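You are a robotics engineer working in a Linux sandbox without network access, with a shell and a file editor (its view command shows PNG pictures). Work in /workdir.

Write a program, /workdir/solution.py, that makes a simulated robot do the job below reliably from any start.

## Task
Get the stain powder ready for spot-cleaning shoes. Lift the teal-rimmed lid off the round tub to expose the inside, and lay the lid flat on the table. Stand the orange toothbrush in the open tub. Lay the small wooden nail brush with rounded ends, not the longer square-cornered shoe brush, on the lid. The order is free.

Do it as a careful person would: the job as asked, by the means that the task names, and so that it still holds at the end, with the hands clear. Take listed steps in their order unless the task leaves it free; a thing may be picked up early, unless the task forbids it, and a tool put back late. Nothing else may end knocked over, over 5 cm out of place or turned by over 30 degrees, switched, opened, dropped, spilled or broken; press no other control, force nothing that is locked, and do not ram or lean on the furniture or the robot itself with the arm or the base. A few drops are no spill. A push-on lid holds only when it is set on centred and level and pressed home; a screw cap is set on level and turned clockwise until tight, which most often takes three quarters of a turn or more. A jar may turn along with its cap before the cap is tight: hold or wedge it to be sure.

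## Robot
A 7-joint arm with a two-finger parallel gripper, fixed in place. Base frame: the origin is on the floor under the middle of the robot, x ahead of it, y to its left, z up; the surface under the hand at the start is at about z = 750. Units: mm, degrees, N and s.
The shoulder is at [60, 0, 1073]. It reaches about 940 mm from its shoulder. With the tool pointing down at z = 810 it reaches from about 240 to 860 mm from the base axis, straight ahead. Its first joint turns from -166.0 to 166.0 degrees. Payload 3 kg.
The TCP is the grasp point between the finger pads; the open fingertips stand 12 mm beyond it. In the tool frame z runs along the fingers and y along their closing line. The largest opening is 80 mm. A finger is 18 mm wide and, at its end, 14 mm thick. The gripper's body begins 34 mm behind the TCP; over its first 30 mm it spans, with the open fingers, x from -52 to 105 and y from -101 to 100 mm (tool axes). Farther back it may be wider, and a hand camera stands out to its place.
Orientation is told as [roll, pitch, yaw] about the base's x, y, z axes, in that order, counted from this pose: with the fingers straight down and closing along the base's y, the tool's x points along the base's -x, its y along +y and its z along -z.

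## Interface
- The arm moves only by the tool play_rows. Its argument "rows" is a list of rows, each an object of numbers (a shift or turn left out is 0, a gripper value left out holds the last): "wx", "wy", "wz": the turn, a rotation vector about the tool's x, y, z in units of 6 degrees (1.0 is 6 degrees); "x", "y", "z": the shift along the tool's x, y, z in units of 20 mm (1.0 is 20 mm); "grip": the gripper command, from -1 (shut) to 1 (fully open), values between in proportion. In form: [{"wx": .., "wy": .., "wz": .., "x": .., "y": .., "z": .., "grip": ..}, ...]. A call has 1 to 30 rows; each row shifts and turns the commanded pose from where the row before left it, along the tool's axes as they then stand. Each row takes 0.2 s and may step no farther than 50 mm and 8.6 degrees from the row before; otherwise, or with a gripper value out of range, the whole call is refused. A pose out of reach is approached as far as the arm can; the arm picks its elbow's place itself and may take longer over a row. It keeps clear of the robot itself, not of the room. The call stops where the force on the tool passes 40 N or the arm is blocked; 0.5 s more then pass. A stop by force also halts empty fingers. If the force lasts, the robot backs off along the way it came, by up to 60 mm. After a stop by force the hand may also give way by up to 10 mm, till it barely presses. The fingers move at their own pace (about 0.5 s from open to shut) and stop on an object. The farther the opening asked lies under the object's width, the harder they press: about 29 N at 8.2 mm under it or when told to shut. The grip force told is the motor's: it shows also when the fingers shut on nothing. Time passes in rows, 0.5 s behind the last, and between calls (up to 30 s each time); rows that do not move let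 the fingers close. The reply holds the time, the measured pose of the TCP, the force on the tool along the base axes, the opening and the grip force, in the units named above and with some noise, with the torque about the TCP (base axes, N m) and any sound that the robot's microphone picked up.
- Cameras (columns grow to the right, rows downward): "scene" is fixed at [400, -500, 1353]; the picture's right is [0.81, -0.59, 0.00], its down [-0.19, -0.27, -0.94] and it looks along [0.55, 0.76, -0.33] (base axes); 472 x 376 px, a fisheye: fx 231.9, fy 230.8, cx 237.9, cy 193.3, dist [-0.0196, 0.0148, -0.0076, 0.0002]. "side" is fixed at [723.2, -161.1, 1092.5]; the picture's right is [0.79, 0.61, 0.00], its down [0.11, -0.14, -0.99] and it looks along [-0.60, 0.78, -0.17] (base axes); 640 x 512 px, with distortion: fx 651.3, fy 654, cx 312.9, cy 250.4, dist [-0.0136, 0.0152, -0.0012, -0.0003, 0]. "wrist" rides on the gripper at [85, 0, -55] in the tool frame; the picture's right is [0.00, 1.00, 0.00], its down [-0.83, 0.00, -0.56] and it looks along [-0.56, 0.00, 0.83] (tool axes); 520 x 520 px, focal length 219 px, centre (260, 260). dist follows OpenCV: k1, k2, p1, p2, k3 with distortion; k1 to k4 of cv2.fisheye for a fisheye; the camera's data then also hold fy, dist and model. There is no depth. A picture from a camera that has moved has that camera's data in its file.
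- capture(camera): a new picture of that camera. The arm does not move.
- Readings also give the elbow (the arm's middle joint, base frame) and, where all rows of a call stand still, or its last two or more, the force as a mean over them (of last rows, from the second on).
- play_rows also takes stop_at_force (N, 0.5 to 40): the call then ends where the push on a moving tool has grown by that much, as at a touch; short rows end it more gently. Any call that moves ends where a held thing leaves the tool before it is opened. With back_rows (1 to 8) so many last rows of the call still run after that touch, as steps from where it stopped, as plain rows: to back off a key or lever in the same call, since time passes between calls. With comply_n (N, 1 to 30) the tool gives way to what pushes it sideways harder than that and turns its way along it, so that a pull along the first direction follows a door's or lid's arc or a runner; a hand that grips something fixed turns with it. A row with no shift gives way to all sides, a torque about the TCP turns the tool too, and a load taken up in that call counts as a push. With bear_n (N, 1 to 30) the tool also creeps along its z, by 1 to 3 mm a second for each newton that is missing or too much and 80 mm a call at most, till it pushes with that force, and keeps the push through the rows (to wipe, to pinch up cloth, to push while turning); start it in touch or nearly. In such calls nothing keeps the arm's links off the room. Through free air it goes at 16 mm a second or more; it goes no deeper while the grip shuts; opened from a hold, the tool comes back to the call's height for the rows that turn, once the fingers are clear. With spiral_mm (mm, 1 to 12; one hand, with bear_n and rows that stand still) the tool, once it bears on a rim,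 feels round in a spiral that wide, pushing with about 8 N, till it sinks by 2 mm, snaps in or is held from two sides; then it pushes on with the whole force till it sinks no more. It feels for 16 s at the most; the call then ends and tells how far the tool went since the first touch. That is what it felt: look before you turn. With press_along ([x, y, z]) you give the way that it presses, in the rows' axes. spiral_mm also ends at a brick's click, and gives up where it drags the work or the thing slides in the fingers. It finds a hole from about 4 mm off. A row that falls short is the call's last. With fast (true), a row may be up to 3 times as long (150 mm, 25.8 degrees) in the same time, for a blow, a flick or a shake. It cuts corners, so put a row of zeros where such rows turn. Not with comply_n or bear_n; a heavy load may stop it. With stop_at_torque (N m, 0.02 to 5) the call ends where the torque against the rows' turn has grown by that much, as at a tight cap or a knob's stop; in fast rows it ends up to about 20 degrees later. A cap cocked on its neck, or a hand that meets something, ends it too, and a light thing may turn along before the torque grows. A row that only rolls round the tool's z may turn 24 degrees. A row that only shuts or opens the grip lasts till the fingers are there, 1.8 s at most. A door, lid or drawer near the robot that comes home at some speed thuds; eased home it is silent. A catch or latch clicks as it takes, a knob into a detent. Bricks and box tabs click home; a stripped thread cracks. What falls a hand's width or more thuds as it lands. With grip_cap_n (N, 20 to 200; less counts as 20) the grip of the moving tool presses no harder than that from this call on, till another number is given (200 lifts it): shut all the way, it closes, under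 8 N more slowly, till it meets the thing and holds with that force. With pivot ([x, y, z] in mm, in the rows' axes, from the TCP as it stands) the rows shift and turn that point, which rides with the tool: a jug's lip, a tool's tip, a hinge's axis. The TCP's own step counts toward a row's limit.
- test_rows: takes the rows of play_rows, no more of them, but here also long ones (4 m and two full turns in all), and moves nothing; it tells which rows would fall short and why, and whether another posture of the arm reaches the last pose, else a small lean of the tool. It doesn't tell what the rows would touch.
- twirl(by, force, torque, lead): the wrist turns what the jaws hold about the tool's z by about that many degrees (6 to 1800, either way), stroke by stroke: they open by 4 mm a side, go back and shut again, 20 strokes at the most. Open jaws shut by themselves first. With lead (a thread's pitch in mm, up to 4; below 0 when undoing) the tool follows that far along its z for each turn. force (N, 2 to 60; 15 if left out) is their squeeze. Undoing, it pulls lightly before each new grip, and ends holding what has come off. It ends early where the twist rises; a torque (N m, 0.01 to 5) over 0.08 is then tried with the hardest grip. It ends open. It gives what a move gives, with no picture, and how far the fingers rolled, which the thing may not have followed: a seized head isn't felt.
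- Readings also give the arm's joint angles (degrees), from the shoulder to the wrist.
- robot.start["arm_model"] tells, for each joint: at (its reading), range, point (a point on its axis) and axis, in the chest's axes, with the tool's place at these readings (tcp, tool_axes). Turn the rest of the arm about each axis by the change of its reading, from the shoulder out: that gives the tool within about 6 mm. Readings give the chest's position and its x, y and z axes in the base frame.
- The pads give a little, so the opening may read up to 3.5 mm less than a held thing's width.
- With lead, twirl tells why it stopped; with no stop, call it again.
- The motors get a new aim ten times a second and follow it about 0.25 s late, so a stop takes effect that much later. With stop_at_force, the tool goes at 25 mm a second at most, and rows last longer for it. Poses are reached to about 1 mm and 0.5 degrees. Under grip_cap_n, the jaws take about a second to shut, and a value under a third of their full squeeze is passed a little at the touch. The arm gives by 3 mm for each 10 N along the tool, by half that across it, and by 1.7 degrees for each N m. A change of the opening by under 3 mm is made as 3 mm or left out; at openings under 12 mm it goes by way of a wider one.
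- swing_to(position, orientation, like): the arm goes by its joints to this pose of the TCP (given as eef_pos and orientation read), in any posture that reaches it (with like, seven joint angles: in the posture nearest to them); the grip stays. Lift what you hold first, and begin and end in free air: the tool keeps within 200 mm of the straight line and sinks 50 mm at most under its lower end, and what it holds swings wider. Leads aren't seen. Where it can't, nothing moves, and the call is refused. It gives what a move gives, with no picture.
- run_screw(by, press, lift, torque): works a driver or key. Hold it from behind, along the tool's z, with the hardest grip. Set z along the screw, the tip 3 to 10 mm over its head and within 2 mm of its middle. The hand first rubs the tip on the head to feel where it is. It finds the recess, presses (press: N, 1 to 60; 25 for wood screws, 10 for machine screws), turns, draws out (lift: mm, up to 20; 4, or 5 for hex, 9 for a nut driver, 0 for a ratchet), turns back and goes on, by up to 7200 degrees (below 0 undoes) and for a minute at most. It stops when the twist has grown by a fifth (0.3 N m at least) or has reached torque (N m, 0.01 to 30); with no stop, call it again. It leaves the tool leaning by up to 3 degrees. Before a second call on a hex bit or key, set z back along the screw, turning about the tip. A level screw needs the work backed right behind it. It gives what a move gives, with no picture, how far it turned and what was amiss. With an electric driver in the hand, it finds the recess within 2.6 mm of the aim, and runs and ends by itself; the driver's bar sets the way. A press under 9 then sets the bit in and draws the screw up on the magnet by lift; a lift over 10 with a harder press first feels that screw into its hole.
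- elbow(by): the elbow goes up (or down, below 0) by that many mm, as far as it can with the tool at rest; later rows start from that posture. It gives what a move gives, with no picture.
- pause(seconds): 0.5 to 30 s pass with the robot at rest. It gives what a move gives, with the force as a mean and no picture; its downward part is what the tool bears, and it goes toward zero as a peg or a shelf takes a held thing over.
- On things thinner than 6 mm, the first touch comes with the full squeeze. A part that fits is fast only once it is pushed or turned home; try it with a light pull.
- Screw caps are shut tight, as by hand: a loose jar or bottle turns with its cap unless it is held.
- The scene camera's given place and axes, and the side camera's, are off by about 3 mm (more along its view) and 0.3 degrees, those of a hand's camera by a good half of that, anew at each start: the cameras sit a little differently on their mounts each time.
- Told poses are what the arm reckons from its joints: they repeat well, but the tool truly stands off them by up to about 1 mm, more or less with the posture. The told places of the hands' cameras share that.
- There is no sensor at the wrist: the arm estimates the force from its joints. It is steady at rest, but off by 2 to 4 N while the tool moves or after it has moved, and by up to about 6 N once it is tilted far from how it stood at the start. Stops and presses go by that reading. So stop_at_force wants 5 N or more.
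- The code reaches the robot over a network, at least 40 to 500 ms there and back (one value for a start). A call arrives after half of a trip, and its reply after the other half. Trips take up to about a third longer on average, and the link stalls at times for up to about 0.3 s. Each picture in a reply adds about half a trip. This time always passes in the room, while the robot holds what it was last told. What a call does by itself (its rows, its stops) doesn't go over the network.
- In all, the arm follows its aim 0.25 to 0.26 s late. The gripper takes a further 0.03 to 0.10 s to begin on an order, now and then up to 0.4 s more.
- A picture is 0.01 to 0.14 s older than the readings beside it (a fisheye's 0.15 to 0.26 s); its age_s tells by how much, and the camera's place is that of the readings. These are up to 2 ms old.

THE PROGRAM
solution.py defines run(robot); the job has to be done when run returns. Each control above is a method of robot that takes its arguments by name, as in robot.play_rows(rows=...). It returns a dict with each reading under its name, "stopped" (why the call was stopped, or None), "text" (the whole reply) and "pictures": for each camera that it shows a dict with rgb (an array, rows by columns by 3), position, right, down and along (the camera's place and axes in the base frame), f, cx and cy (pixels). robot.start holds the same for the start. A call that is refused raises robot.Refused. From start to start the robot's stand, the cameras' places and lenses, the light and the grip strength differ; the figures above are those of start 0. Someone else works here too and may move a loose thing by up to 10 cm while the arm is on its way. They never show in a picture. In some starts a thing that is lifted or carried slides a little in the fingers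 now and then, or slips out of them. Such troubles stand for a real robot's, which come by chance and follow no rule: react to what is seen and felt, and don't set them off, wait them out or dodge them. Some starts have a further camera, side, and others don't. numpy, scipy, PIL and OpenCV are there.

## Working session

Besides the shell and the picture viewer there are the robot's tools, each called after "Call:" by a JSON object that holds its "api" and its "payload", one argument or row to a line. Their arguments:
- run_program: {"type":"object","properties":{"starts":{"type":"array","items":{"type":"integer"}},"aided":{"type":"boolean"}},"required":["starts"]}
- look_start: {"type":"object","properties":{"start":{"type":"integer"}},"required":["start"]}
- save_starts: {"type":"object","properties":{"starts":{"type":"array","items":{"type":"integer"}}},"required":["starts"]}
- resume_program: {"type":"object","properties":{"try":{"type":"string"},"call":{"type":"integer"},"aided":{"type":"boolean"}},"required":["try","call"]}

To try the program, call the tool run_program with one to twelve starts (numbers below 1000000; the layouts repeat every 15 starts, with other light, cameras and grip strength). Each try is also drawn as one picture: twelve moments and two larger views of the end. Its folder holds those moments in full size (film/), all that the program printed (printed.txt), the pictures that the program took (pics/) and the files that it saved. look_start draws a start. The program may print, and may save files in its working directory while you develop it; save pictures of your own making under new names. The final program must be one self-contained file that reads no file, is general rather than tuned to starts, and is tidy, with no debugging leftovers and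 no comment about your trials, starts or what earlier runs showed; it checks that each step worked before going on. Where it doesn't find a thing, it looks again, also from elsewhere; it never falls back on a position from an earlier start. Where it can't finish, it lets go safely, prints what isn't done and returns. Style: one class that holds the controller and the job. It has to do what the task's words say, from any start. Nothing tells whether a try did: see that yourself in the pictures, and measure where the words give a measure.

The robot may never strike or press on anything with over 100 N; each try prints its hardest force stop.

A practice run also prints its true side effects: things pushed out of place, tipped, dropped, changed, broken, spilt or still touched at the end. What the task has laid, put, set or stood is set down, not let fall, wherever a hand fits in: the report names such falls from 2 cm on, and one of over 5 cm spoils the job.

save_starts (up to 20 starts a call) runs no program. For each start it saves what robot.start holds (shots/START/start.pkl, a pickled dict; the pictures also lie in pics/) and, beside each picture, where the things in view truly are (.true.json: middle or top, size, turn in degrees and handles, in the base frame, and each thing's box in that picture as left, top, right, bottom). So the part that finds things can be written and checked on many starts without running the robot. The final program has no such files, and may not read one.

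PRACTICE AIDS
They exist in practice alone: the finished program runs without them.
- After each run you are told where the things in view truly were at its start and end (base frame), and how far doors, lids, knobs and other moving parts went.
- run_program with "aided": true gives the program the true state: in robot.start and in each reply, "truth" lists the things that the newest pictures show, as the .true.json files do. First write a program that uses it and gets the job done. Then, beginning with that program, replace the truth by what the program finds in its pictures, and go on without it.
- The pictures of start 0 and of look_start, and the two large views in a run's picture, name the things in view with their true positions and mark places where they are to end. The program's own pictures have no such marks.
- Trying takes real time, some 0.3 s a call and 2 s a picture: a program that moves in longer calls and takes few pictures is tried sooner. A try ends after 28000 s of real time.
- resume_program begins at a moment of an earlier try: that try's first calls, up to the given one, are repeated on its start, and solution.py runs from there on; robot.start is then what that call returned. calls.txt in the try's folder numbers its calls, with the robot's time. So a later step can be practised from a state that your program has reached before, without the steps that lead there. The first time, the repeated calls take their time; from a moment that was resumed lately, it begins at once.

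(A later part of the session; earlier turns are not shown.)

```bash
cd /workdir; ls; ls runs | tail -30; cat dev/lib.py; cat dev/e17.py
```

```text
dev
pics
runs
shots
solution.py
start0
012_start0
013_start0
014_start0
015_start0
016_start0
017_start0
018_start0
019_start1
020_start1
020_start2
020_start3
020_start4
021_start1
021_start2
021_start3
021_start4
021_start5
021_start6
022_start3
023_start4
024_start10
024_start11
024_start12
024_start13
024_start14
024_start15
024_start5
024_start7
024_start8
024_start9
import numpy as np, cv2, pickle
from scipy.spatial.transform import Rotation as Rot
np.set_printoptions(precision=1, suppress=True, linewidth=160)
R0 = np.diag([-1., 1., -1.])
def R_from(o): return Rot.from_euler('xyz', o, degrees=True).as_matrix() @ R0
def o_from(R): return Rot.from_matrix(R @ R0).as_euler('xyz', degrees=True)
def rot(axis, deg):
    a=np.array(axis,float); return Rot.from_rotvec(a/np.linalg.norm(a)*np.radians(deg)).as_matrix()
def down(yaw=0): return rot([0,0,1],yaw) @ R0
def frame(z,y):
    z=np.array(z,float); z/=np.linalg.norm(z); y=np.array(y,float); y-=z*(y@z); y/=np.linalg.norm(y)
    return np.column_stack([np.cross(y,z),y,z])
class B:
    def __init__(s, robot):
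        s.r=robot; s.last=robot.start; s.n=0; s.shots=[]; s.sync()
    def sync(s): s.cp=s.p; s.cR=s.R
    @property
    def p(s): return np.array(s.last['eef_pos'],float)
    @property
    def R(s): return R_from(s.last['orientation'])
    def log(s,tag):
        l=s.last
        print(tag,'t',l['time_s'],'p',l['eef_pos'],'o',l['orientation'],'F',l['wrist_force'],'w',l['gripper_width'],'ff',l['finger_force'],'q',l['joint angles'],'stop',(l['stopped'] or '')[:40], [x for x in l['text'].split('\n') if 'sound' in x.lower()])
    def rows(s,p,R,step=40,turn=8,p0=None,Ra=None):
        p0=s.p if p0 is None else p0; Ra=s.R if Ra is None else Ra
        p=np.array(p,float); rv=Rot.from_matrix(Ra.T@R).as_rotvec()
        n=int(max(1,np.ceil(np.linalg.norm(p-p0)/step),np.ceil(np.degrees(np.linalg.norm(rv))/turn)))
        out=[]
        for k in range(n):
            Rk=Ra@Rot.from_rotvec(rv*k/n).as_matrix()
            d=Rk.T@(p-p0)/n/20; w=np.degrees(rv)/n/6
            out.append(dict(x=d[0],y=d[1],z=d[2],wx=w[0],wy=w[1],wz=w[2]))
        return [{k:float(v) for k,v in r.items()} for r in out]
    def move(s,p,R=None,step=40,turn=8,tag='move',**kw):
        R=s.cR if R is None else R
        rows=s.rows(p,R,step,turn,s.cp,s.cR); s.cp=np.array(p,float); s.cR=R
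        for i in range(0,len(rows),30):
            s.last=s.r.play_rows(rows=rows[i:i+30],**kw)
            if s.last['stopped']: s.sync(); break
        if tag: s.log(tag)
        return s.last
    def grip(s,w,**kw):
        s.last=s.r.play_rows(rows=[dict(grip=float(np.clip(w/40-1,-1,1)))],**kw); s.log('grip %s'%w)
    def swing(s,p,R,like=None):
        kw={} if like is None else dict(like=[float(x) for x in like])
        s.last=s.r.swing_to(position=[float(x) for x in p],orientation=[float(x) for x in o_from(R)],**kw); s.log('swing'); s.sync()
    def cap(s,cam='wrist',name=None):
        got=s.r.capture(camera=cam); pic=got['pictures'][cam]; s.got=got
        name=name or 'c%02d'%s.n; s.n+=1
        cv2.imwrite('my_%s_%s.png'%(name,cam),pic['rgb'][...,::-1])
        pickle.dump((pic,got.get('truth'),{k:v for k,v in s.last.items() if k not in('pictures',)}),open('my_%s_%s.pkl'%(name,cam),'wb'))
        return pic
    def truth(s,name,src=None):
        t=(src or s.last).get('truth')
        if isinstance(t,dict): t=t.get('things',t)
        for x in t or []:
            if x['name']==name: return x

def side(az,pitch,cam=1):
    a,t=np.radians(az),np.radians(pitch)
    z=np.array([np.cos(a)*np.cos(t),np.sin(a)*np.cos(t),-np.sin(t)])
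    up=np.array([np.cos(a)*np.sin(t),np.sin(a)*np.sin(t),np.cos(t)])
    return frame(z,up*cam)
def _tr(s,*names):
    for n in names or ('lid','stain powder tub'):
        t=s.truth(n)
        if t: print('    ',n,t['centre'],'yaw',t['yaw'],'tilt',t['tilt'],t['foot_top_z'])
B.tr=_tr
def _st(s,tag=''):
    l=s.last; a=s.truth('lid'); t=s.truth('stain powder tub')
    snd=[x for x in l['text'].split('\n') if 'sound' in x.lower() or 'heard' in x.lower() or 'micro' in x.lower()]
    print('%-10s'%tag,l['time_s'],l['eef_pos'],l['orientation'],'F',l['wrist_force'],'T',l['wrist_torque'],'w',l['gripper_width'],
      'lid',a and [int(x) for x in a['centre']],a and (a['tilt'],a['yaw']),'tub',t and [int(x) for x in t['centre']],t and (t['tilt'],t['yaw']),(l['stopped'] or '')[:30],snd or '')
B.st=_st
def flat(az,pitch):
    return side(az,pitch)@rot([0,0,1],90)
Z=np.array([0,0,1.])
def unit(a): return np.array([np.cos(np.radians(a)),np.sin(np.radians(a)),0])
class Lost(Exception): pass
def run(robot):
    b=B(robot); K={}
    out=open('log.txt','w')
    def log(*a): out.write(' '.join(map(str,a))+'\n'); out.flush()
    def st(tag):
        l=b.last; s=''
        for n,sh in (('stain powder tub','tub'),('lid','lid'),('nail brush','nail'),('toothbrush','tooth')):
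            t=b.truth(n)
            if t: s+=' %s %s y%d t%d'%(sh,[int(x) for x in t['centre']],t['yaw'],t['tilt'])
        log('%-7s'%tag,l['time_s'],[int(x) for x in l['eef_pos']],'w',l['gripper_width'],s,(l['stopped'] or '')[:50],[x for x in l['text'].split('\n') if 'heard' in x] or '','q',[int(x) for x in l['joint angles']])
    def mv(p,R=None,tag='',**kw):
        b.move(p,R,tag=None,**kw); st(tag)
        s=b.last['stopped'] or ''
        if 'changed by' in s: return
        if s or np.linalg.norm(b.p-p)>6:
            log(b.last['text']); print(tag,s or 'short'); b.sync(); cap('stop'); raise Lost
    def grip(w): b.last=robot.play_rows(rows=[dict(grip=w/40-1)]); st('w%d'%w)
    def cap(name):
        b.cap('wrist','%02d_%s'%(b.n,name))
        for t in b.got['truth'] if isinstance(b.got['truth'],list) else b.got['truth']['things']:
            if 'yaw' in t: K[t['name']]=(np.array(t['centre']),t['yaw'])
    def top(c,h,name,yaw=0):
        R=down(yaw)@rot([0,1,0],34); mv(np.r_[c[:2],h]-R@[85,0,-55],R,name); cap(name)
    R=down(0)@rot([0,1,0],34)
    b.last=robot.swing_to(position=[270,470,1110],orientation=[0,34,0],like=[55,0,5,105,30,90,55]); b.sync(); st('swing'); log(b.last['text']); cap('survey')
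    def lid():
        for k in range(4):
            L=K['lid'][0]; top(L,1060,'lid')
            if np.linalg.norm(K['lid'][0]-L)>1.5: continue
            az=150; u=unit(az); T=[0,0,12]; C=[0,14,12]
            def go(d,z,pit,C,tag,step=3,**kw):
                R=side(az,pit); mv(np.r_[L[:2],z]-u*d-R@np.array(C,float),R,tag,step=step,**kw)
            mv(L-u*110+Z*150,down(az-90),'turn'); mv(L-u*110+Z*100,side(az,5),'side'); grip(0)
            go(66,866,5,C,'near',20); cap('near')
            if np.linalg.norm(K['lid'][0]-L)<1.5: break
            mv(b.cp+Z*150)
        go(48.5,866,5,C,'in',3); cap('in'); go(48.5,874,0,C,'raise',1.5)
        for w in (12,16,20,24):
            grip(w)
            if 'pop' in b.last['text']: break
        grip(0)
        go(64,874,0,C,'back',4); go(64,881,0,T,'up',5); grip(36); cap('loose')
        go(47.5,881,0,T,'in'); grip(0); go(47.5,889,0,T,'lift'); cap('pinch'); go(64.5,889,0,T,'shift',4); go(64.5,881,0,T,'rest'); grip(40)
        go(50.5,881,0,T,'deeper'); grip(0); go(50.5,892,0,T,'lift',5); cap('deep'); go(70,892,0,T,'back',10); mv(b.cp+unit(az+90)*150,None,'aside',step=25)
        G=np.r_[L[:2]+[-120,-120],750]; F=np.array([0,-5,107.])
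        R=side(az,46); mv(G+u*56+Z*12-R@F,R,'lean',step=20,turn=6); cap('lean')
        mv(G+u*56-Z*2-R@F,R,'touch',step=3,stop_at_force=5); grip(80)
        p=b.cp.copy(); p[2]=799; mv(p-u*8,None,'down',step=4); mv(b.cp-u*25,None,'out',step=3)
        mv(b.cp+Z*200,down(az-90),'up')
    def nail():
        grip(60)
        for k in range(6):
            N,y=K['nail brush']; y=(y+90)%180-90
            if k==0: top(N,1050,'ntop'); N,y=K['nail brush']; y=(y+90)%180-90; mv(np.r_[N[:2],950],down(y),'over')
            mv(np.r_[N[:2],840],down(y),'above'); cap('nabove')
            if np.linalg.norm(K['nail brush'][0]-N)>1.5: continue
            mv(np.r_[N[:2],775],down(y),'down',step=12); cap('ndown')
            if np.linalg.norm(K['nail brush'][0]-N)>1.5: mv(b.cp+Z*65); continue
            break
        grip(0); mv(b.cp+Z*30,None,'lift',step=10); cap('nheld')
        mv(b.cp+Z*125,None,'up',step=25); D=K['lid'][0]
        mv(np.r_[D[:2],930],down(0),'carry',step=25)
        for k in range(4):
            D=K['lid'][0]; mv(np.r_[D[:2],830],down(0),'above',step=20); cap('nover')
            if np.linalg.norm(K['lid'][0]-D)<1.5: break
        mv(np.r_[D[:2],795],None,'near',step=12); mv(np.r_[D[:2],782],None,'touch',step=3,stop_at_force=6); grip(60); mv(b.cp+Z*200,None,'up',step=25)
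    def tooth():
        grip(40)
        for k in range(6):
            if k==0: top(K['toothbrush'][0],1050,'ttop')
            N,y=K['toothbrush']; R=down(y); G=np.r_[N[:2],768]-unit(y)*67
            if k==0: mv(G+Z*190,R,'over')
            mv(G+Z*60,R,'above'); cap('tabove')
            if np.linalg.norm(K['toothbrush'][0]-N)>1.5: continue
            mv(G,R,'down',step=12); cap('tdown')
            if np.linalg.norm(K['toothbrush'][0]-N)>1.5: mv(b.cp+Z*60); continue
            break
        mv(G-Z*8,R,'table',step=2,stop_at_force=5); grip(0); foot=np.array([-162,0,6.5])
        mv(b.cp+Z*30,None,'lift',step=10); cap('theld'); mv(b.cp+Z*190,None,'up',step=25)
        R=flat(150,12); u=unit(150)*17
        for k in range(4):
            D=K['stain powder tub'][0]; mv(np.r_[D[:2],895]+u-R@foot,R,'over',step=25); cap('tover')
            if np.linalg.norm(K['stain powder tub'][0]-D)<1.5: break
        mv(np.r_[D[:2],770]+u-R@foot,R,'in',step=12); cap('tin')
        mv(np.r_[D[:2],749]+u-R@foot,R,'touch',step=2,stop_at_force=5); mv(b.cp+Z,None,'ease'); grip(19); grip(60)
        mv(b.cp-R[:,2]*70,None,'back',step=12); cap('tback'); mv(b.cp+Z*100,down(0),'up')
    for f,n in ((lid,1),(nail,3),(tooth,3)):
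        for k in range(n):
            try: f(); ok=1
            except Lost:
                ok=0; b.last=robot.play_rows(rows=[dict(grip=1)]); mv(np.r_[b.p[:2],max(b.p[2],1050)],None,'rise'); mv(b.cp,down(20))
            top([230,480],1190,'survey')
            if ok: break
        if not ok: return
```

```bash
cd /workdir; cat runs/024_start7/log.txt | cut -c1-330
```

```text
swing   1.8 [268, 470, 1110] w 80.0  tub [180, 520, 813] y0 t0 lid [180, 520, 874] y0 t0 nail [360, 530, 767] y0 t0 tooth [380, 400, 758] y0 t0   q [45, 4, 10, 108, 26, 88, 50]
time_s: 1.8
eef_pos: [268.8, 470.9, 1110.0]
orientation: [-0.2, 33.9, 0.1]
wrist_force: [1.2, -1.0, 2.4]
wrist_torque: [0.03, -0.11, -0.08]
gripper_width: 80.0
finger_force: 0.1
joint angles: [45.1, 4.0, 10.8, 108.4, 26.7, 88.6, 50.2]
elbow: [122.0, 84.0, 1382.9]
chest position: [-0.0, 0.2, 1073.0]
chest axes: [[1.0, 0.0002, 0.0001], [-0.0002, 1.0, 0.0001], [-0.0001, -0.0001, 1.0]]
lid     4.5 [221, 519, 967] w 80.0  tub [180, 520, 813] y0 t0 lid [180, 520, 874] y0 t0 nail [360, 530, 767] y0 t0 tooth [380, 400, 758] y0 t0   q [55, 15, 8, 115, 30, 68, 48]
turn    8.0 [276, 463, 1024] w 80.0  tub [180, 520, 813] y0 t0 lid [180, 520, 874] y0 t0 nail [360, 530, 767] y0 t0 tooth [380, 400, 758] y0 t0   q [55, -3, 9, 129, 0, 53, 4]
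side    11.1 [275, 464, 974] w 80.0  tub [180, 520, 813] y0 t0 lid [180, 520, 874] y0 t0 nail [360, 530, 767] y0 t0 tooth [380, 400, 758] y0 t0   q [41, 22, 0, 122, 72, 96, -57]
w0      13.1 [275, 464, 974] w 0.0  tub [180, 520, 813] y0 t0 lid [180, 520, 874] y0 t0 nail [360, 530, 767] y0 t0 tooth [380, 400, 758] y0 t0   q [41, 22, 0, 122, 71, 96, -56]
near    15.4 [249, 480, 853] w 0.0  tub [180, 520, 813] y0 t0 lid [180, 520, 874] y0 t0 nail [360, 530, 767] y0 t0 tooth [380, 400, 758] y0 t0   q [42, 38, 3, 117, 73, 89, -66]
in      18.3 [234, 488, 853] w 0.0  tub [179, 521, 813] y0 t0 lid [179, 521, 874] y0 t0 nail [360, 530, 767] y0 t0 tooth [380, 400, 758] y0 t0   q [44, 38, 3, 118, 75, 89, -67]
raise   20.9 [232, 489, 860] w 0.0  tub [180, 520, 814] y0 t2 lid [178, 521, 876] y0 t2 nail [360, 530, 767] y0 t0 tooth [380, 400, 758] y0 t0   q [42, 39, 4, 117, 76, 92, -67]
w12     22.4 [233, 489, 860] w 12.0  tub [178, 521, 813] y1 t0 lid [174, 526, 878] y0 t6 nail [360, 530, 767] y0 t0 tooth [380, 400, 758] y0 t0  ['heard: pop'] q [42, 39, 4, 117, 76, 93, -67]
w0      23.8 [233, 489, 860] w 0.0  tub [178, 521, 813] y1 t0 lid [174, 526, 878] y0 t6 nail [360, 530, 767] y0 t0 tooth [380, 400, 758] y0 t0   q [42, 39, 4, 117, 76, 93, -67]
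back    25.5 [246, 481, 860] w 0.0  tub [178, 521, 813] y1 t0 lid [174, 526, 878] y0 t6 nail [360, 530, 767] y0 t0 tooth [380, 400, 758] y0 t0   q [41, 40, 3, 116, 74, 94, -67]
up      27.5 [246, 481, 881] w 0.0  tub [178, 521, 813] y1 t0 lid [174, 526, 878] y0 t6 nail [360, 530, 767] y0 t0 tooth [380, 400, 758] y0 t0   q [41, 37, 3, 118, 75, 94, -65]
w36     28.9 [246, 481, 881] w 36.0  tub [178, 521, 813] y1 t0 lid [174, 526, 878] y0 t6 nail [360, 530, 767] y0 t0 tooth [380, 400, 758] y0 t0   q [41, 37, 3, 118, 75, 94, -65]
in      31.8 [232, 489, 881] w 36.0  tub [178, 521, 813] y1 t0 lid [174, 526, 878] y0 t6 nail [360, 530, 767] y0 t0 tooth [380, 400, 758] y0 t0   q [42, 36, 4, 119, 76, 93, -66]
w0      33.1 [232, 489, 881] w 0.0  tub [178, 522, 813] y1 t0 lid [174, 526, 878] y0 t6 nail [360, 530, 767] y0 t0 tooth [380, 400, 758] y0 t0   q [42, 36, 4, 119, 76, 93, -66]
lift    34.7 [232, 490, 890] w 0.0  tub [178, 522, 813] y1 t0 lid [174, 526, 878] y0 t6 nail [360, 530, 767] y0 t0 tooth [380, 400, 758] y0 t0   q [42, 35, 5, 119, 76, 93, -65]
shift   37.5 [247, 481, 889] w 0.0  tub [178, 522, 813] y1 t0 lid [174, 526, 878] y0 t6 nail [360, 530, 767] y0 t0 tooth [380, 400, 758] y0 t0   q [40, 35, 4, 119, 74, 94, -65]
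rest    39.1 [246, 481, 881] w 0.0  tub [178, 522, 813] y1 t0 lid [174, 526, 878] y0 t6 nail [360, 530, 767] y0 t0 tooth [380, 400, 758] y0 t0   q [40, 37, 4, 118, 74, 94, -65]
w40     40.5 [246, 481, 881] w 40.0  tub [178, 522, 813] y1 t0 lid [174, 526, 878] y0 t6 nail [360, 530, 767] y0 t0 tooth [380, 400, 758] y0 t0   q [40, 37, 4, 118, 74, 94, -65]
deeper  42.6 [235, 489, 881] w 40.0  tub [178, 522, 813] y1 t0 lid [174, 526, 878] y0 t6 nail [360, 530, 767] y0 t0 tooth [380, 400, 758] y0 t0   q [42, 36, 3, 119, 76, 93, -66]
w0      44.0 [235, 489, 881] w 0.0  tub [178, 522, 813] y1 t0 lid [174, 526, 878] y0 t6 nail [360, 530, 767] y0 t0 tooth [380, 400, 758] y0 t0   q [42, 36, 3, 119, 76, 93, -66]
lift    45.5 [235, 488, 892] w 0.0  tub [178, 522, 813] y1 t0 lid [174, 526, 878] y0 t6 nail [360, 530, 767] y0 t0 tooth [380, 400, 758] y0 t0   q [42, 35, 4, 119, 76, 93, -65]
back    47.7 [252, 478, 892] w 0.0  tub [178, 522, 813] y1 t0 lid [174, 526, 878] y0 t6 nail [360, 530, 767] y0 t0 tooth [380, 400, 758] y0 t0   q [41, 35, 3, 118, 74, 95, -64]
aside   49.9 [176, 348, 892] w 0.0  tub [178, 522, 813] y1 t0 lid [174, 526, 878] y0 t6 nail [360, 530, 767] y0 t0 tooth [380, 400, 758] y0 t0   q [39, 22, 0, 144, 69, 94, -77]
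lean    52.5 [72, 393, 843] w 0.0  tub [178, 522, 813] y1 t0 lid [174, 526, 878] y0 t6 nail [360, 530, 767] y0 t0 tooth [380, 400, 758] y0 t0   q [61, 5, 15, 154, 85, 40, -61]
touch   55.2 [73, 393, 829] w 0.0  tub [178, 522, 813] y1 t0 lid [174, 526, 878] y0 t6 nail [360, 530, 767] y0 t0 tooth [380, 400, 758] y0 t0   q [61, 8, 15, 153, 87, 39, -64]
w80     56.8 [72, 393, 830] w 80.0  tub [178, 522, 813] y1 t0 lid [174, 526, 878] y0 t6 nail [360, 530, 767] y0 t0 tooth [380, 400, 758] y0 t0   q [61, 8, 15, 153, 87, 39, -63]
down    59.3 [80, 389, 799] w 80.0  tub [178, 522, 813] y1 t0 lid [174, 526, 878] y0 t6 nail [360, 530, 767] y0 t0 tooth [380, 400, 758] y0 t0   q [60, 14, 15, 151, 90, 38, -70]
out     62.2 [101, 377, 799] w 80.0  tub [178, 522, 813] y1 t0 lid [174, 526, 878] y0 t6 nail [360, 530, 767] y0 t0 tooth [380, 400, 758] y0 t0   q [58, 14, 13, 152, 86, 39, -70]
up      64.5 [102, 375, 999] w 80.0  tub [178, 522, 813] y1 t0 lid [174, 526, 878] y0 t6 nail [360, 530, 767] y0 t0 tooth [380, 400, 758] y0 t0   q [55, -27, 28, 154, 16, 50, 11]
survey  67.2 [271, 479, 1097] w 80.0  tub [178, 522, 813] y1 t0 lid [174, 526, 878] y0 t6 nail [360, 530, 767] y0 t0 tooth [380, 400, 758] y0 t0   q [39, 5, 17, 108, 26, 86, 50]
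w60     69.4 [270, 478, 1097] w 60.0  tub [178, 522, 813] y1 t0 lid [174, 526, 878] y0 t6 nail [360, 530, 767] y0 t0 tooth [380, 400, 758] y0 t0   q [39, 5, 17, 108, 26, 86, 50]
ntop    71.3 [400, 529, 957] w 60.0  tub [178, 522, 813] y1 t0 lid [174, 526, 878] y0 t6 nail [360, 530, 767] y0 t0 tooth [380, 400, 758] y0 t0   q [38, 35, 14, 86, 18, 82, 45]
over    74.4 [360, 529, 949] w 60.0  tub [178, 522, 813] y1 t0 lid [174, 526, 878] y0 t6 nail [360, 530, 767] y0 t0 tooth [380, 400, 758] y0 t0   q [51, 18, 9, 112, -3, 48, 62]
above   75.9 [360, 531, 840] w 60.0  tub [178, 522, 813] y1 t0 lid [174, 526, 878] y0 t6 nail [357, 532, 767] y0 t0 tooth [380, 400, 758] y0 t0   q [52, 29, 8, 114, -6, 36, 64]
above   78.2 [290, 572, 839] w 60.0  tub [178, 522, 813] y1 t0 lid [174, 526, 878] y0 t6 nail [283, 576, 767] y-2 t0 tooth [380, 400, 758] y0 t0   q [59, 30, 8, 112, -7, 37, 75]
above   80.1 [283, 576, 840] w 60.0  tub [178, 522, 813] y1 t0 lid [174, 526, 878] y0 t6 nail [283, 576, 767] y-2 t0 tooth [380, 400, 758] y0 t0   q [60, 31, 8, 111, -7, 37, 75]
down    82.9 [282, 584, 814] w 60.0  tub [176, 521, 813] y2 t0 lid [179, 542, 909] y-2 t51 nail [283, 576, 767] y-2 t0 tooth [380, 400, 758] y0 t0 stopped in row 6: the force on the tool passed its  q [56, 35, 12, 108, -2, 38, 71]
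time_s: 82.9
eef_pos: [282.1, 584.2, 814.9]
orientation: [0.3, 5.9, -2.3]
wrist_force: [1.3, 0.1, 2.3]
wrist_torque: [-0.1, 0.09, -0.12]
gripper_width: 60.0
finger_force: 0.0
joint angles: [56.2, 35.8, 12.5, 108.6, -2.7, 38.1, 71.0]
elbow: [184.0, 218.2, 1282.0]
joints allow a turn about the tool's z of: [80.0, -310.0]
chest position: [0.1, 0.1, 1073.0]
chest axes: [[1.0, 0.0, 0.0], [0.0, 1.0, 0.0001], [0.0, -0.0001, 1.0]]
stops so far: 1, the hardest at 47 N
stopped in row 6: the force on the tool passed its limit at 47 N (the readings are from after the stop); the commanded pose is now the measured one
rise    87.1 [277, 581, 1050] w 80.0  tub [176, 520, 813] y2 t0 lid [176, 543, 878] y0 t8 nail [283, 576, 767] y-2 t0 tooth [380, 400, 758] y0 t0   q [54, 14, 15, 102, 0, 64, 71]
        88.6 [278, 581, 1050] w 80.0  tub [176, 520, 813] y2 t0 lid [176, 543, 878] y0 t8 nail [283, 576, 767] y-2 t0 tooth [380, 400, 758] y0 t0   q [54, 13, 16, 104, -5, 61, 53]
survey  90.7 [264, 477, 1096] w 80.0  tub [176, 520, 813] y2 t0 lid [176, 543, 878] y0 t8 nail [283, 576, 767] y-2 t0 tooth [380, 400, 758] y0 t0   q [43, 4, 14, 110, 26, 85, 50]
time_s: 90.7
eef_pos: [264.0, 477.8, 1096.6]
orientation: [0.3, 32.6, 0.2]
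wrist_force: [1.9, 0.2, 0.8]
wrist_torque: [-0.05, 0.25, -0.07]
gripper_width: 80.0
finger_force: 0.1
joint angles: [43.2, 4.2, 14.1, 110.0, 26.1, 85.2, 50.5]
elbow: [121.0, 84.9, 1382.1]
joints allow a turn about the tool's z of: [60.0, -260.0]
chest position: [0.2, 0.3, 1073.0]
chest axes: [[1.0, 0.0, -0.0001], [0.0, 1.0, -0.0001], [0.0001, 0.0001, 1.0]]
stops so far: 1, the hardest at 47 N
```

```bash
cd /workdir; for s in 8 9 10 11 13 14 15; do echo "== $s"; grep -E "^(near|in |raise|w12|w16|w20|back|w36|w0|lift|shift|rest|deeper|lean|touch|w80|out)" runs/024_start$s/log.txt | head -22 | sed -E 's/ nail.*(tooth \[[^]]*\] y-?[0-9]+ t-?[0-9]+)//; s/ q \[.*//' ; done
```

```text
== 8
w0      11.2 [225, 514, 973] w 0.0  tub [130, 570, 813] y0 t0 lid [130, 570, 874] y0 t0  
near    13.3 [198, 529, 852] w 0.0  tub [130, 570, 813] y0 t0 lid [130, 570, 874] y0 t0  
in      15.4 [184, 538, 853] w 0.0  tub [129, 571, 813] y0 t0 lid [129, 571, 874] y0 t0  
raise   17.3 [182, 539, 859] w 0.0  tub [130, 570, 814] y0 t2 lid [128, 571, 876] y0 t2  
w12     18.3 [182, 538, 859] w 12.0  tub [128, 571, 813] y2 t0 lid [127, 570, 880] y2 t6  ['heard: pop']
w0      19.2 [182, 538, 859] w 0.0  tub [128, 571, 813] y2 t0 lid [128, 571, 877] y0 t2  
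back    20.6 [195, 530, 860] w 0.0  tub [128, 571, 813] y2 t0 lid [128, 571, 875] y0 t0  
w36     23.3 [195, 531, 880] w 36.0  tub [128, 571, 813] y2 t0 lid [128, 571, 875] y0 t0  
in      25.4 [181, 539, 880] w 36.0  tub [128, 571, 813] y2 t0 lid [128, 571, 875] y0 t0  
w0      26.5 [181, 539, 880] w 8.5  tub [127, 571, 813] y3 t0 lid [127, 571, 878] y0 t4  
lift    27.7 [181, 539, 888] w 8.5  tub [127, 571, 813] y3 t0 lid [127, 571, 886] y0 t4  
shift   29.6 [196, 531, 889] w 8.5  tub [127, 571, 813] y3 t0 lid [142, 563, 886] y0 t4  
rest    30.9 [196, 531, 881] w 8.5  tub [127, 571, 813] y3 t0 lid [142, 563, 880] y0 t1  
deeper  33.6 [184, 537, 880] w 40.6  tub [127, 571, 813] y3 t0 lid [143, 562, 878] y0 t7  
w0      34.7 [184, 537, 880] w 8.7  tub [127, 571, 813] y3 t0 lid [141, 561, 880] y2 t1  
lift    36.0 [183, 537, 892] w 8.7  tub [127, 571, 813] y3 t0 lid [140, 561, 891] y2 t2  
back    37.3 [201, 528, 892] w 8.7  tub [127, 571, 813] y3 t0 lid [158, 552, 891] y2 t2  
lean    41.4 [23, 441, 843] w 8.7  tub [127, 571, 813] y3 t0 lid [-6, 458, 807] y13 t48  
touch   43.6 [23, 441, 830] w 8.7  tub [127, 571, 813] y3 t0 lid [-6, 457, 794] y13 t48 stopped in row 5: the force on the tool changed by 
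w80     44.8 [23, 441, 830] w 79.8  tub [127, 571, 813] y3 t0 lid [1, 454, 779] y6 t27  
out     49.8 [51, 424, 798] w 79.8  tub [127, 571, 813] y3 t0 lid [2, 453, 755] y3 t0  
w0      64.6 [309, 580, 774] w 35.6  tub [127, 571, 813] y3 t0 lid [2, 453, 755] y3 t0  
== 9
w0      14.3 [226, 516, 974] w 0.0  tub [130, 570, 813] y0 t0 lid [130, 570, 874] y0 t0  
near    16.6 [200, 531, 854] w 0.0  tub [130, 570, 813] y0 t0 lid [130, 570, 874] y0 t0  
in      19.2 [185, 539, 854] w 0.0  tub [128, 571, 813] y0 t0 lid [128, 571, 874] y0 t0  
raise   21.7 [184, 541, 861] w 0.0  tub [131, 570, 815] y0 t3 lid [128, 572, 876] y0 t3  
w12     23.0 [184, 541, 860] w 11.9  tub [128, 571, 813] y1 t0 lid [128, 572, 880] y1 t7  ['heard: pop']
w0      24.1 [184, 541, 860] w 0.0  tub [128, 572, 813] y2 t0 lid [128, 572, 877] y1 t3  
back    25.8 [198, 532, 860] w 0.0  tub [128, 572, 813] y2 t0 lid [128, 572, 875] y0 t0  
w36     28.9 [197, 532, 882] w 36.0  tub [128, 572, 813] y2 t0 lid [128, 572, 875] y0 t0  
in      31.6 [183, 540, 882] w 36.0  tub [127, 572, 813] y1 t0 lid [128, 572, 875] y0 t0  
w0      32.9 [182, 541, 881] w 8.4  tub [127, 573, 813] y2 t0 lid [127, 573, 878] y0 t4  
lift    34.4 [182, 541, 890] w 8.4  tub [127, 573, 813] y2 t0 lid [127, 573, 887] y0 t4  
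shift   36.8 [197, 533, 890] w 8.4  tub [127, 573, 813] y2 t0 lid [142, 565, 887] y0 t4  
rest    38.3 [197, 533, 882] w 8.4  tub [127, 573, 813] y2 t0 lid [141, 565, 881] y0 t2  
deeper  41.4 [185, 540, 882] w 40.6  tub [127, 573, 813] y2 t0 lid [142, 564, 878] y0 t7  
w0      42.7 [185, 540, 882] w 8.7  tub [127, 573, 813] y2 t0 lid [141, 563, 881] y1 t2  
lift    44.2 [185, 540, 893] w 8.7  tub [127, 573, 813] y2 t0 lid [141, 563, 891] y1 t2  
back    46.2 [202, 529, 893] w 8.7  tub [127, 573, 813] y2 t0 lid [158, 553, 891] y1 t2  
lean    50.8 [24, 444, 843] w 8.7  tub [127, 573, 813] y2 t0 lid [-5, 460, 806] y13 t49  
touch   53.4 [24, 444, 831] w 8.7  tub [127, 573, 813] y2 t0 lid [-6, 459, 795] y13 t48 stopped in row 5: the force on the tool changed by 
w80     54.9 [24, 444, 831] w 80.0  tub [127, 573, 813] y2 t0 lid [0, 457, 779] y6 t27  
out     60.2 [53, 427, 798] w 80.0  tub [127, 573, 813] y2 t0 lid [2, 456, 755] y4 t0  
w0      78.0 [310, 579, 774] w 35.7  tub [127, 573, 813] y2 t0 lid [2, 456, 755] y4 t0  
== 10
w0      10.5 [224, 515, 974] w 0.0  tub [130, 570, 813] y0 t0 lid [130, 570, 874] y0 t0  
near    12.5 [198, 530, 853] w 0.0  tub [130, 570, 813] y0 t0 lid [130, 570, 874] y0 t0  
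in      14.4 [183, 539, 854] w 0.0  tub [128, 571, 813] y1 t0 lid [128, 571, 874] y1 t0  
raise   16.1 [181, 540, 860] w 0.0  tub [129, 571, 814] y1 t3 lid [126, 572, 876] y1 t3  
w12     17.1 [182, 539, 861] w 12.0  tub [128, 571, 813] y2 t1 lid [128, 572, 880] y2 t7  ['heard: pop']
w0      18.1 [182, 540, 861] w 0.0  tub [127, 572, 813] y2 t0 lid [127, 572, 877] y2 t3  
back    19.5 [195, 532, 860] w 0.0  tub [127, 572, 813] y2 t0 lid [127, 572, 875] y1 t0  
w36     22.0 [195, 532, 882] w 36.1  tub [127, 572, 813] y2 t0 lid [127, 572, 875] y1 t0  
in      23.9 [181, 540, 881] w 36.1  tub [127, 572, 813] y2 t0 lid [127, 572, 875] y1 t0  
w0      24.9 [181, 540, 881] w 8.3  tub [127, 573, 813] y3 t0 lid [126, 573, 878] y1 t4  
lift    26.1 [181, 540, 890] w 8.3  tub [127, 573, 813] y3 t0 lid [126, 573, 887] y1 t4  
shift   27.8 [195, 532, 889] w 8.3  tub [127, 573, 813] y3 t0 lid [140, 565, 887] y1 t4  
rest    28.9 [195, 532, 881] w 8.3  tub [127, 573, 813] y3 t0 lid [141, 565, 881] y1 t2  
deeper  31.5 [183, 539, 882] w 40.2  tub [127, 573, 813] y3 t0 lid [141, 565, 878] y2 t7  
w0      32.5 [183, 539, 882] w 8.3  tub [127, 573, 813] y3 t0 lid [141, 565, 881] y1 t1  
lift    33.6 [183, 539, 892] w 8.3  tub [127, 573, 813] y3 t0 lid [141, 565, 891] y1 t2  
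back    34.7 [200, 528, 893] w 8.3  tub [127, 573, 813] y3 t0 lid [157, 555, 892] y1 t2  
lean    38.7 [22, 443, 844] w 8.3  tub [127, 573, 813] y3 t0 lid [-6, 461, 807] y12 t48  
touch   40.6 [22, 443, 831] w 8.3  tub [127, 573, 813] y3 t0 lid [-6, 461, 794] y12 t48 stopped in row 5: the force on the tool changed by 
w80     41.8 [22, 443, 831] w 80.0  tub [127, 573, 813] y3 t0 lid [4, 456, 781] y5 t29  
out     46.6 [50, 427, 799] w 80.0  tub [127, 573, 813] y3 t0 lid [6, 455, 755] y3 t0  
w0      61.2 [309, 580, 775] w 35.4  tub [127, 573, 813] y3 t0 lid [6, 455, 755] y3 t0  
== 11
w0      13.3 [225, 515, 974] w 0.0  tub [130, 570, 813] y0 t0 lid [130, 570, 874] y0 t0  
near    15.6 [197, 531, 853] w 0.0  tub [130, 570, 813] y0 t0 lid [130, 570, 874] y0 t0  
in      18.1 [183, 539, 853] w 0.0  tub [128, 571, 813] y0 t0 lid [128, 571, 874] y0 t0  
raise   20.4 [181, 540, 860] w 0.0  tub [129, 570, 814] y0 t2 lid [127, 571, 876] y0 t2  
w12     21.6 [182, 540, 861] w 12.0  tub [127, 571, 813] y3 t0 lid [127, 570, 880] y2 t7  ['heard: pop']
w0      22.9 [182, 539, 861] w 0.0  tub [127, 571, 813] y3 t0 lid [127, 571, 877] y0 t2  
back    24.5 [195, 532, 860] w 0.0  tub [127, 571, 813] y3 t0 lid [127, 571, 875] y0 t0  
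w36     28.0 [194, 532, 881] w 36.0  tub [127, 571, 813] y3 t0 lid [127, 571, 875] y0 t0  
in      30.5 [180, 540, 881] w 36.0  tub [127, 571, 813] y3 t0 lid [127, 571, 875] y0 t0  
w0      31.7 [180, 540, 881] w 8.6  tub [126, 571, 813] y3 t0 lid [126, 571, 878] y0 t4  
lift    33.1 [181, 540, 890] w 8.6  tub [126, 571, 813] y3 t0 lid [127, 572, 887] y0 t4  
shift   35.4 [196, 532, 890] w 8.6  tub [126, 571, 813] y3 t0 lid [141, 563, 886] y0 t4  
rest    36.8 [195, 532, 882] w 8.6  tub [126, 571, 813] y3 t0 lid [141, 563, 880] y0 t1  
deeper  39.9 [183, 539, 881] w 39.6  tub [126, 571, 813] y3 t0 lid [142, 563, 878] y0 t7  
w0      41.3 [183, 539, 881] w 9.1  tub [126, 571, 813] y3 t0 lid [141, 563, 880] y0 t1  
lift    42.8 [183, 539, 892] w 8.6  tub [126, 571, 813] y3 t0 lid [141, 563, 886] y0 t7  
back    44.5 [200, 529, 893] w 8.6  tub [126, 571, 813] y3 t0 lid [158, 553, 886] y0 t7  
lean    49.0 [22, 444, 844] w 8.6  tub [126, 571, 813] y3 t0 lid [-4, 459, 804] y14 t53  
touch   51.1 [21, 443, 836] w 8.6  tub [126, 571, 813] y3 t0 lid [-4, 458, 797] y14 t52 stopped in row 4: the force on the tool changed by 
w80     53.0 [21, 443, 836] w 79.9  tub [126, 571, 813] y3 t0 lid [7, 453, 785] y6 t34  
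out     58.4 [50, 427, 798] w 79.9  tub [126, 571, 813] y3 t0 lid [10, 452, 755] y3 t0  
w0      75.1 [308, 580, 773] w 35.8  tub [126, 571, 813] y3 t0 lid [10, 452, 755] y3 t0  
== 13
w0      11.8 [225, 515, 974] w 0.0  tub [130, 570, 813] y0 t0 lid [130, 570, 874] y0 t0  
near    13.9 [198, 530, 852] w 0.0  tub [130, 570, 813] y0 t0 lid [130, 570, 874] y0 t0  
in      16.2 [183, 539, 853] w 0.0  tub [127, 571, 813] y1 t0 lid [127, 571, 874] y1 t0  
raise   18.2 [182, 539, 859] w 0.0  tub [129, 570, 814] y1 t2 lid [127, 571, 876] y1 t2  
w12     19.4 [182, 540, 861] w 12.1  tub [127, 571, 813] y3 t0 lid [125, 572, 880] y2 t7  ['heard: pop']
w0      20.5 [182, 539, 860] w 0.0  tub [127, 571, 813] y3 t0 lid [125, 572, 878] y2 t3  
back    22.0 [194, 532, 860] w 0.0  tub [127, 571, 813] y3 t0 lid [125, 572, 878] y2 t3  
w36     24.8 [194, 531, 881] w 36.0  tub [127, 571, 813] y3 t0 lid [125, 572, 878] y2 t3  
in      27.1 [181, 540, 881] w 36.0  tub [127, 571, 813] y3 t0 lid [125, 572, 878] y2 t3  
w0      28.3 [181, 540, 881] w 8.5  tub [126, 571, 813] y3 t0 lid [126, 572, 878] y2 t4  
lift    29.6 [181, 540, 890] w 8.5  tub [126, 572, 813] y3 t0 lid [126, 572, 887] y2 t4  
shift   31.6 [195, 532, 889] w 8.5  tub [126, 572, 813] y3 t0 lid [140, 563, 887] y2 t4  
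rest    33.0 [195, 532, 882] w 8.5  tub [126, 572, 813] y3 t0 lid [140, 564, 881] y2 t2  
deeper  35.8 [183, 539, 881] w 40.5  tub [126, 572, 813] y3 t0 lid [141, 563, 878] y2 t7  
w0      36.9 [183, 539, 881] w 8.6  tub [126, 572, 813] y3 t0 lid [140, 564, 881] y1 t1  
lift    38.2 [183, 539, 892] w 8.6  tub [126, 572, 813] y3 t0 lid [140, 564, 892] y1 t2  
back    39.7 [200, 529, 892] w 8.6  tub [126, 572, 813] y3 t0 lid [157, 554, 891] y2 t2  
lean    43.9 [21, 444, 844] w 8.6  tub [126, 572, 813] y3 t0 lid [-8, 460, 808] y12 t48  
touch   46.3 [22, 443, 830] w 8.6  tub [126, 572, 813] y3 t0 lid [-8, 460, 794] y13 t48 stopped in row 5: the force on the tool changed by 
w80     47.6 [22, 444, 830] w 80.0  tub [126, 572, 813] y3 t0 lid [2, 454, 781] y6 t29  
out     52.7 [50, 427, 798] w 80.0  tub [126, 572, 813] y3 t0 lid [2, 454, 755] y3 t0  
w0      67.8 [309, 581, 775] w 35.4  tub [126, 572, 813] y3 t0 lid [2, 454, 755] y3 t0  
== 14
w0      11.5 [225, 514, 973] w 0.0  tub [130, 570, 813] y0 t0 lid [130, 570, 874] y0 t0  
near    13.6 [198, 529, 852] w 0.0  tub [130, 570, 813] y0 t0 lid [130, 570, 874] y0 t0  
in      16.0 [183, 537, 852] w 0.0  tub [129, 571, 813] y0 t0 lid [129, 571, 874] y0 t0  
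raise   18.1 [182, 539, 858] w 0.0  tub [128, 571, 814] y0 t1 lid [127, 572, 875] y0 t1  
w12     19.2 [182, 539, 860] w 12.0  tub [127, 571, 813] y3 t0 lid [127, 570, 879] y2 t6  ['heard: pop']
w0      20.4 [182, 539, 859] w 0.0  tub [127, 571, 813] y3 t0 lid [127, 571, 876] y6 t2  
back    21.9 [195, 531, 859] w 0.0  tub [127, 571, 813] y3 t0 lid [128, 571, 875] y5 t0  
w36     24.8 [196, 531, 880] w 36.0  tub [127, 571, 813] y3 t0 lid [128, 571, 875] y5 t0  
in      27.1 [181, 539, 880] w 36.0  tub [127, 571, 813] y3 t0 lid [128, 571, 875] y5 t0  
w0      28.2 [181, 539, 880] w 8.2  tub [127, 571, 813] y3 t0 lid [127, 571, 877] y5 t3  
lift    29.6 [181, 539, 889] w 8.2  tub [127, 571, 813] y3 t0 lid [127, 572, 886] y5 t3  
shift   31.7 [196, 530, 888] w 8.0  tub [127, 571, 813] y3 t0 lid [142, 563, 886] y5 t3  
rest    33.1 [196, 530, 880] w 8.2  tub [127, 571, 813] y3 t0 lid [142, 562, 880] y6 t1  
deeper  36.0 [184, 538, 880] w 40.2  tub [127, 571, 813] y3 t0 lid [142, 562, 878] y6 t7  
w0      37.1 [184, 538, 880] w 8.8  tub [127, 571, 813] y3 t0 lid [142, 562, 880] y5 t1  
lift    38.5 [184, 538, 891] w 8.8  tub [127, 571, 813] y3 t0 lid [142, 562, 891] y5 t1  
back    40.0 [200, 528, 891] w 8.8  tub [127, 571, 813] y3 t0 lid [158, 552, 891] y5 t1  
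lean    44.4 [23, 441, 842] w 8.8  tub [127, 571, 813] y3 t0 lid [-6, 458, 807] y16 t47  
touch   46.7 [23, 441, 829] w 8.8  tub [127, 571, 813] y3 t0 lid [-6, 458, 794] y16 t47 stopped in row 5: the force on the tool changed by 
w80     48.1 [22, 441, 829] w 79.8  tub [127, 571, 813] y3 t0 lid [3, 452, 780] y8 t29  
out     53.0 [51, 425, 798] w 79.8  tub [127, 571, 813] y3 t0 lid [6, 450, 755] y4 t0  
w0      69.8 [300, 635, 775] w 35.4  tub [127, 571, 813] y3 t0 lid [6, 450, 755] y4 t0  
== 15
w0      12.1 [275, 514, 973] w 0.0  tub [180, 570, 813] y0 t0 lid [180, 570, 874] y0 t0  
near    14.5 [248, 530, 852] w 0.0  tub [180, 570, 813] y0 t0 lid [180, 570, 874] y0 t0  
in      17.0 [234, 538, 853] w 0.0  tub [179, 570, 813] y0 t0 lid [179, 570, 874] y0 t0  
raise   19.4 [232, 539, 858] w 0.0  tub [179, 571, 814] y0 t1 lid [178, 571, 875] y0 t2  
w12     20.8 [232, 539, 860] w 12.2  tub [178, 571, 813] y3 t0 lid [177, 570, 880] y3 t7  ['heard: pop']
w0      22.1 [232, 539, 859] w 0.0  tub [178, 571, 813] y3 t0 lid [178, 571, 876] y3 t2  
back    23.7 [246, 531, 859] w 0.0  tub [178, 571, 813] y3 t0 lid [178, 571, 875] y3 t0  
w36     26.8 [246, 531, 880] w 36.0  tub [178, 571, 813] y3 t0 lid [178, 571, 875] y3 t0  
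in      29.4 [231, 539, 881] w 36.0  tub [178, 571, 813] y3 t0 lid [178, 571, 875] y3 t0  
w0      30.6 [232, 539, 880] w 8.3  tub [177, 571, 813] y3 t0 lid [177, 571, 877] y3 t4  
lift    32.1 [231, 539, 888] w 8.3  tub [177, 571, 813] y4 t0 lid [177, 571, 885] y3 t4  
shift   34.5 [246, 531, 888] w 8.3  tub [177, 571, 813] y4 t0 lid [192, 563, 885] y3 t4  
rest    35.9 [246, 531, 880] w 8.2  tub [177, 571, 813] y4 t0 lid [192, 563, 880] y3 t0  
deeper  39.2 [234, 538, 880] w 40.2  tub [177, 571, 813] y4 t0 lid [193, 563, 878] y3 t7  
w0      40.4 [234, 538, 880] w 8.8  tub [177, 571, 813] y4 t0 lid [192, 563, 880] y3 t0  
lift    41.9 [234, 538, 892] w 8.8  tub [177, 571, 813] y4 t0 lid [192, 563, 892] y3 t1  
back    43.7 [251, 528, 892] w 8.8  tub [177, 571, 813] y4 t0 lid [209, 553, 892] y3 t1  
lean    48.4 [73, 443, 843] w 8.8  tub [177, 571, 813] y4 t0 lid [44, 459, 806] y14 t47  
touch   51.1 [73, 443, 829] w 8.8  tub [177, 571, 813] y4 t0 lid [44, 459, 793] y14 t47 stopped in row 5: the force on the tool changed by 
w80     52.6 [72, 442, 829] w 80.0  tub [177, 571, 813] y4 t0 lid [54, 454, 780] y6 t28  
out     57.8 [101, 426, 798] w 80.0  tub [177, 571, 813] y4 t0 lid [55, 453, 755] y3 t0  
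w0      79.2 [397, 494, 775] w 35.5  tub [177, 571, 813] y4 t0 lid [55, 453, 755] y3 t0  
```

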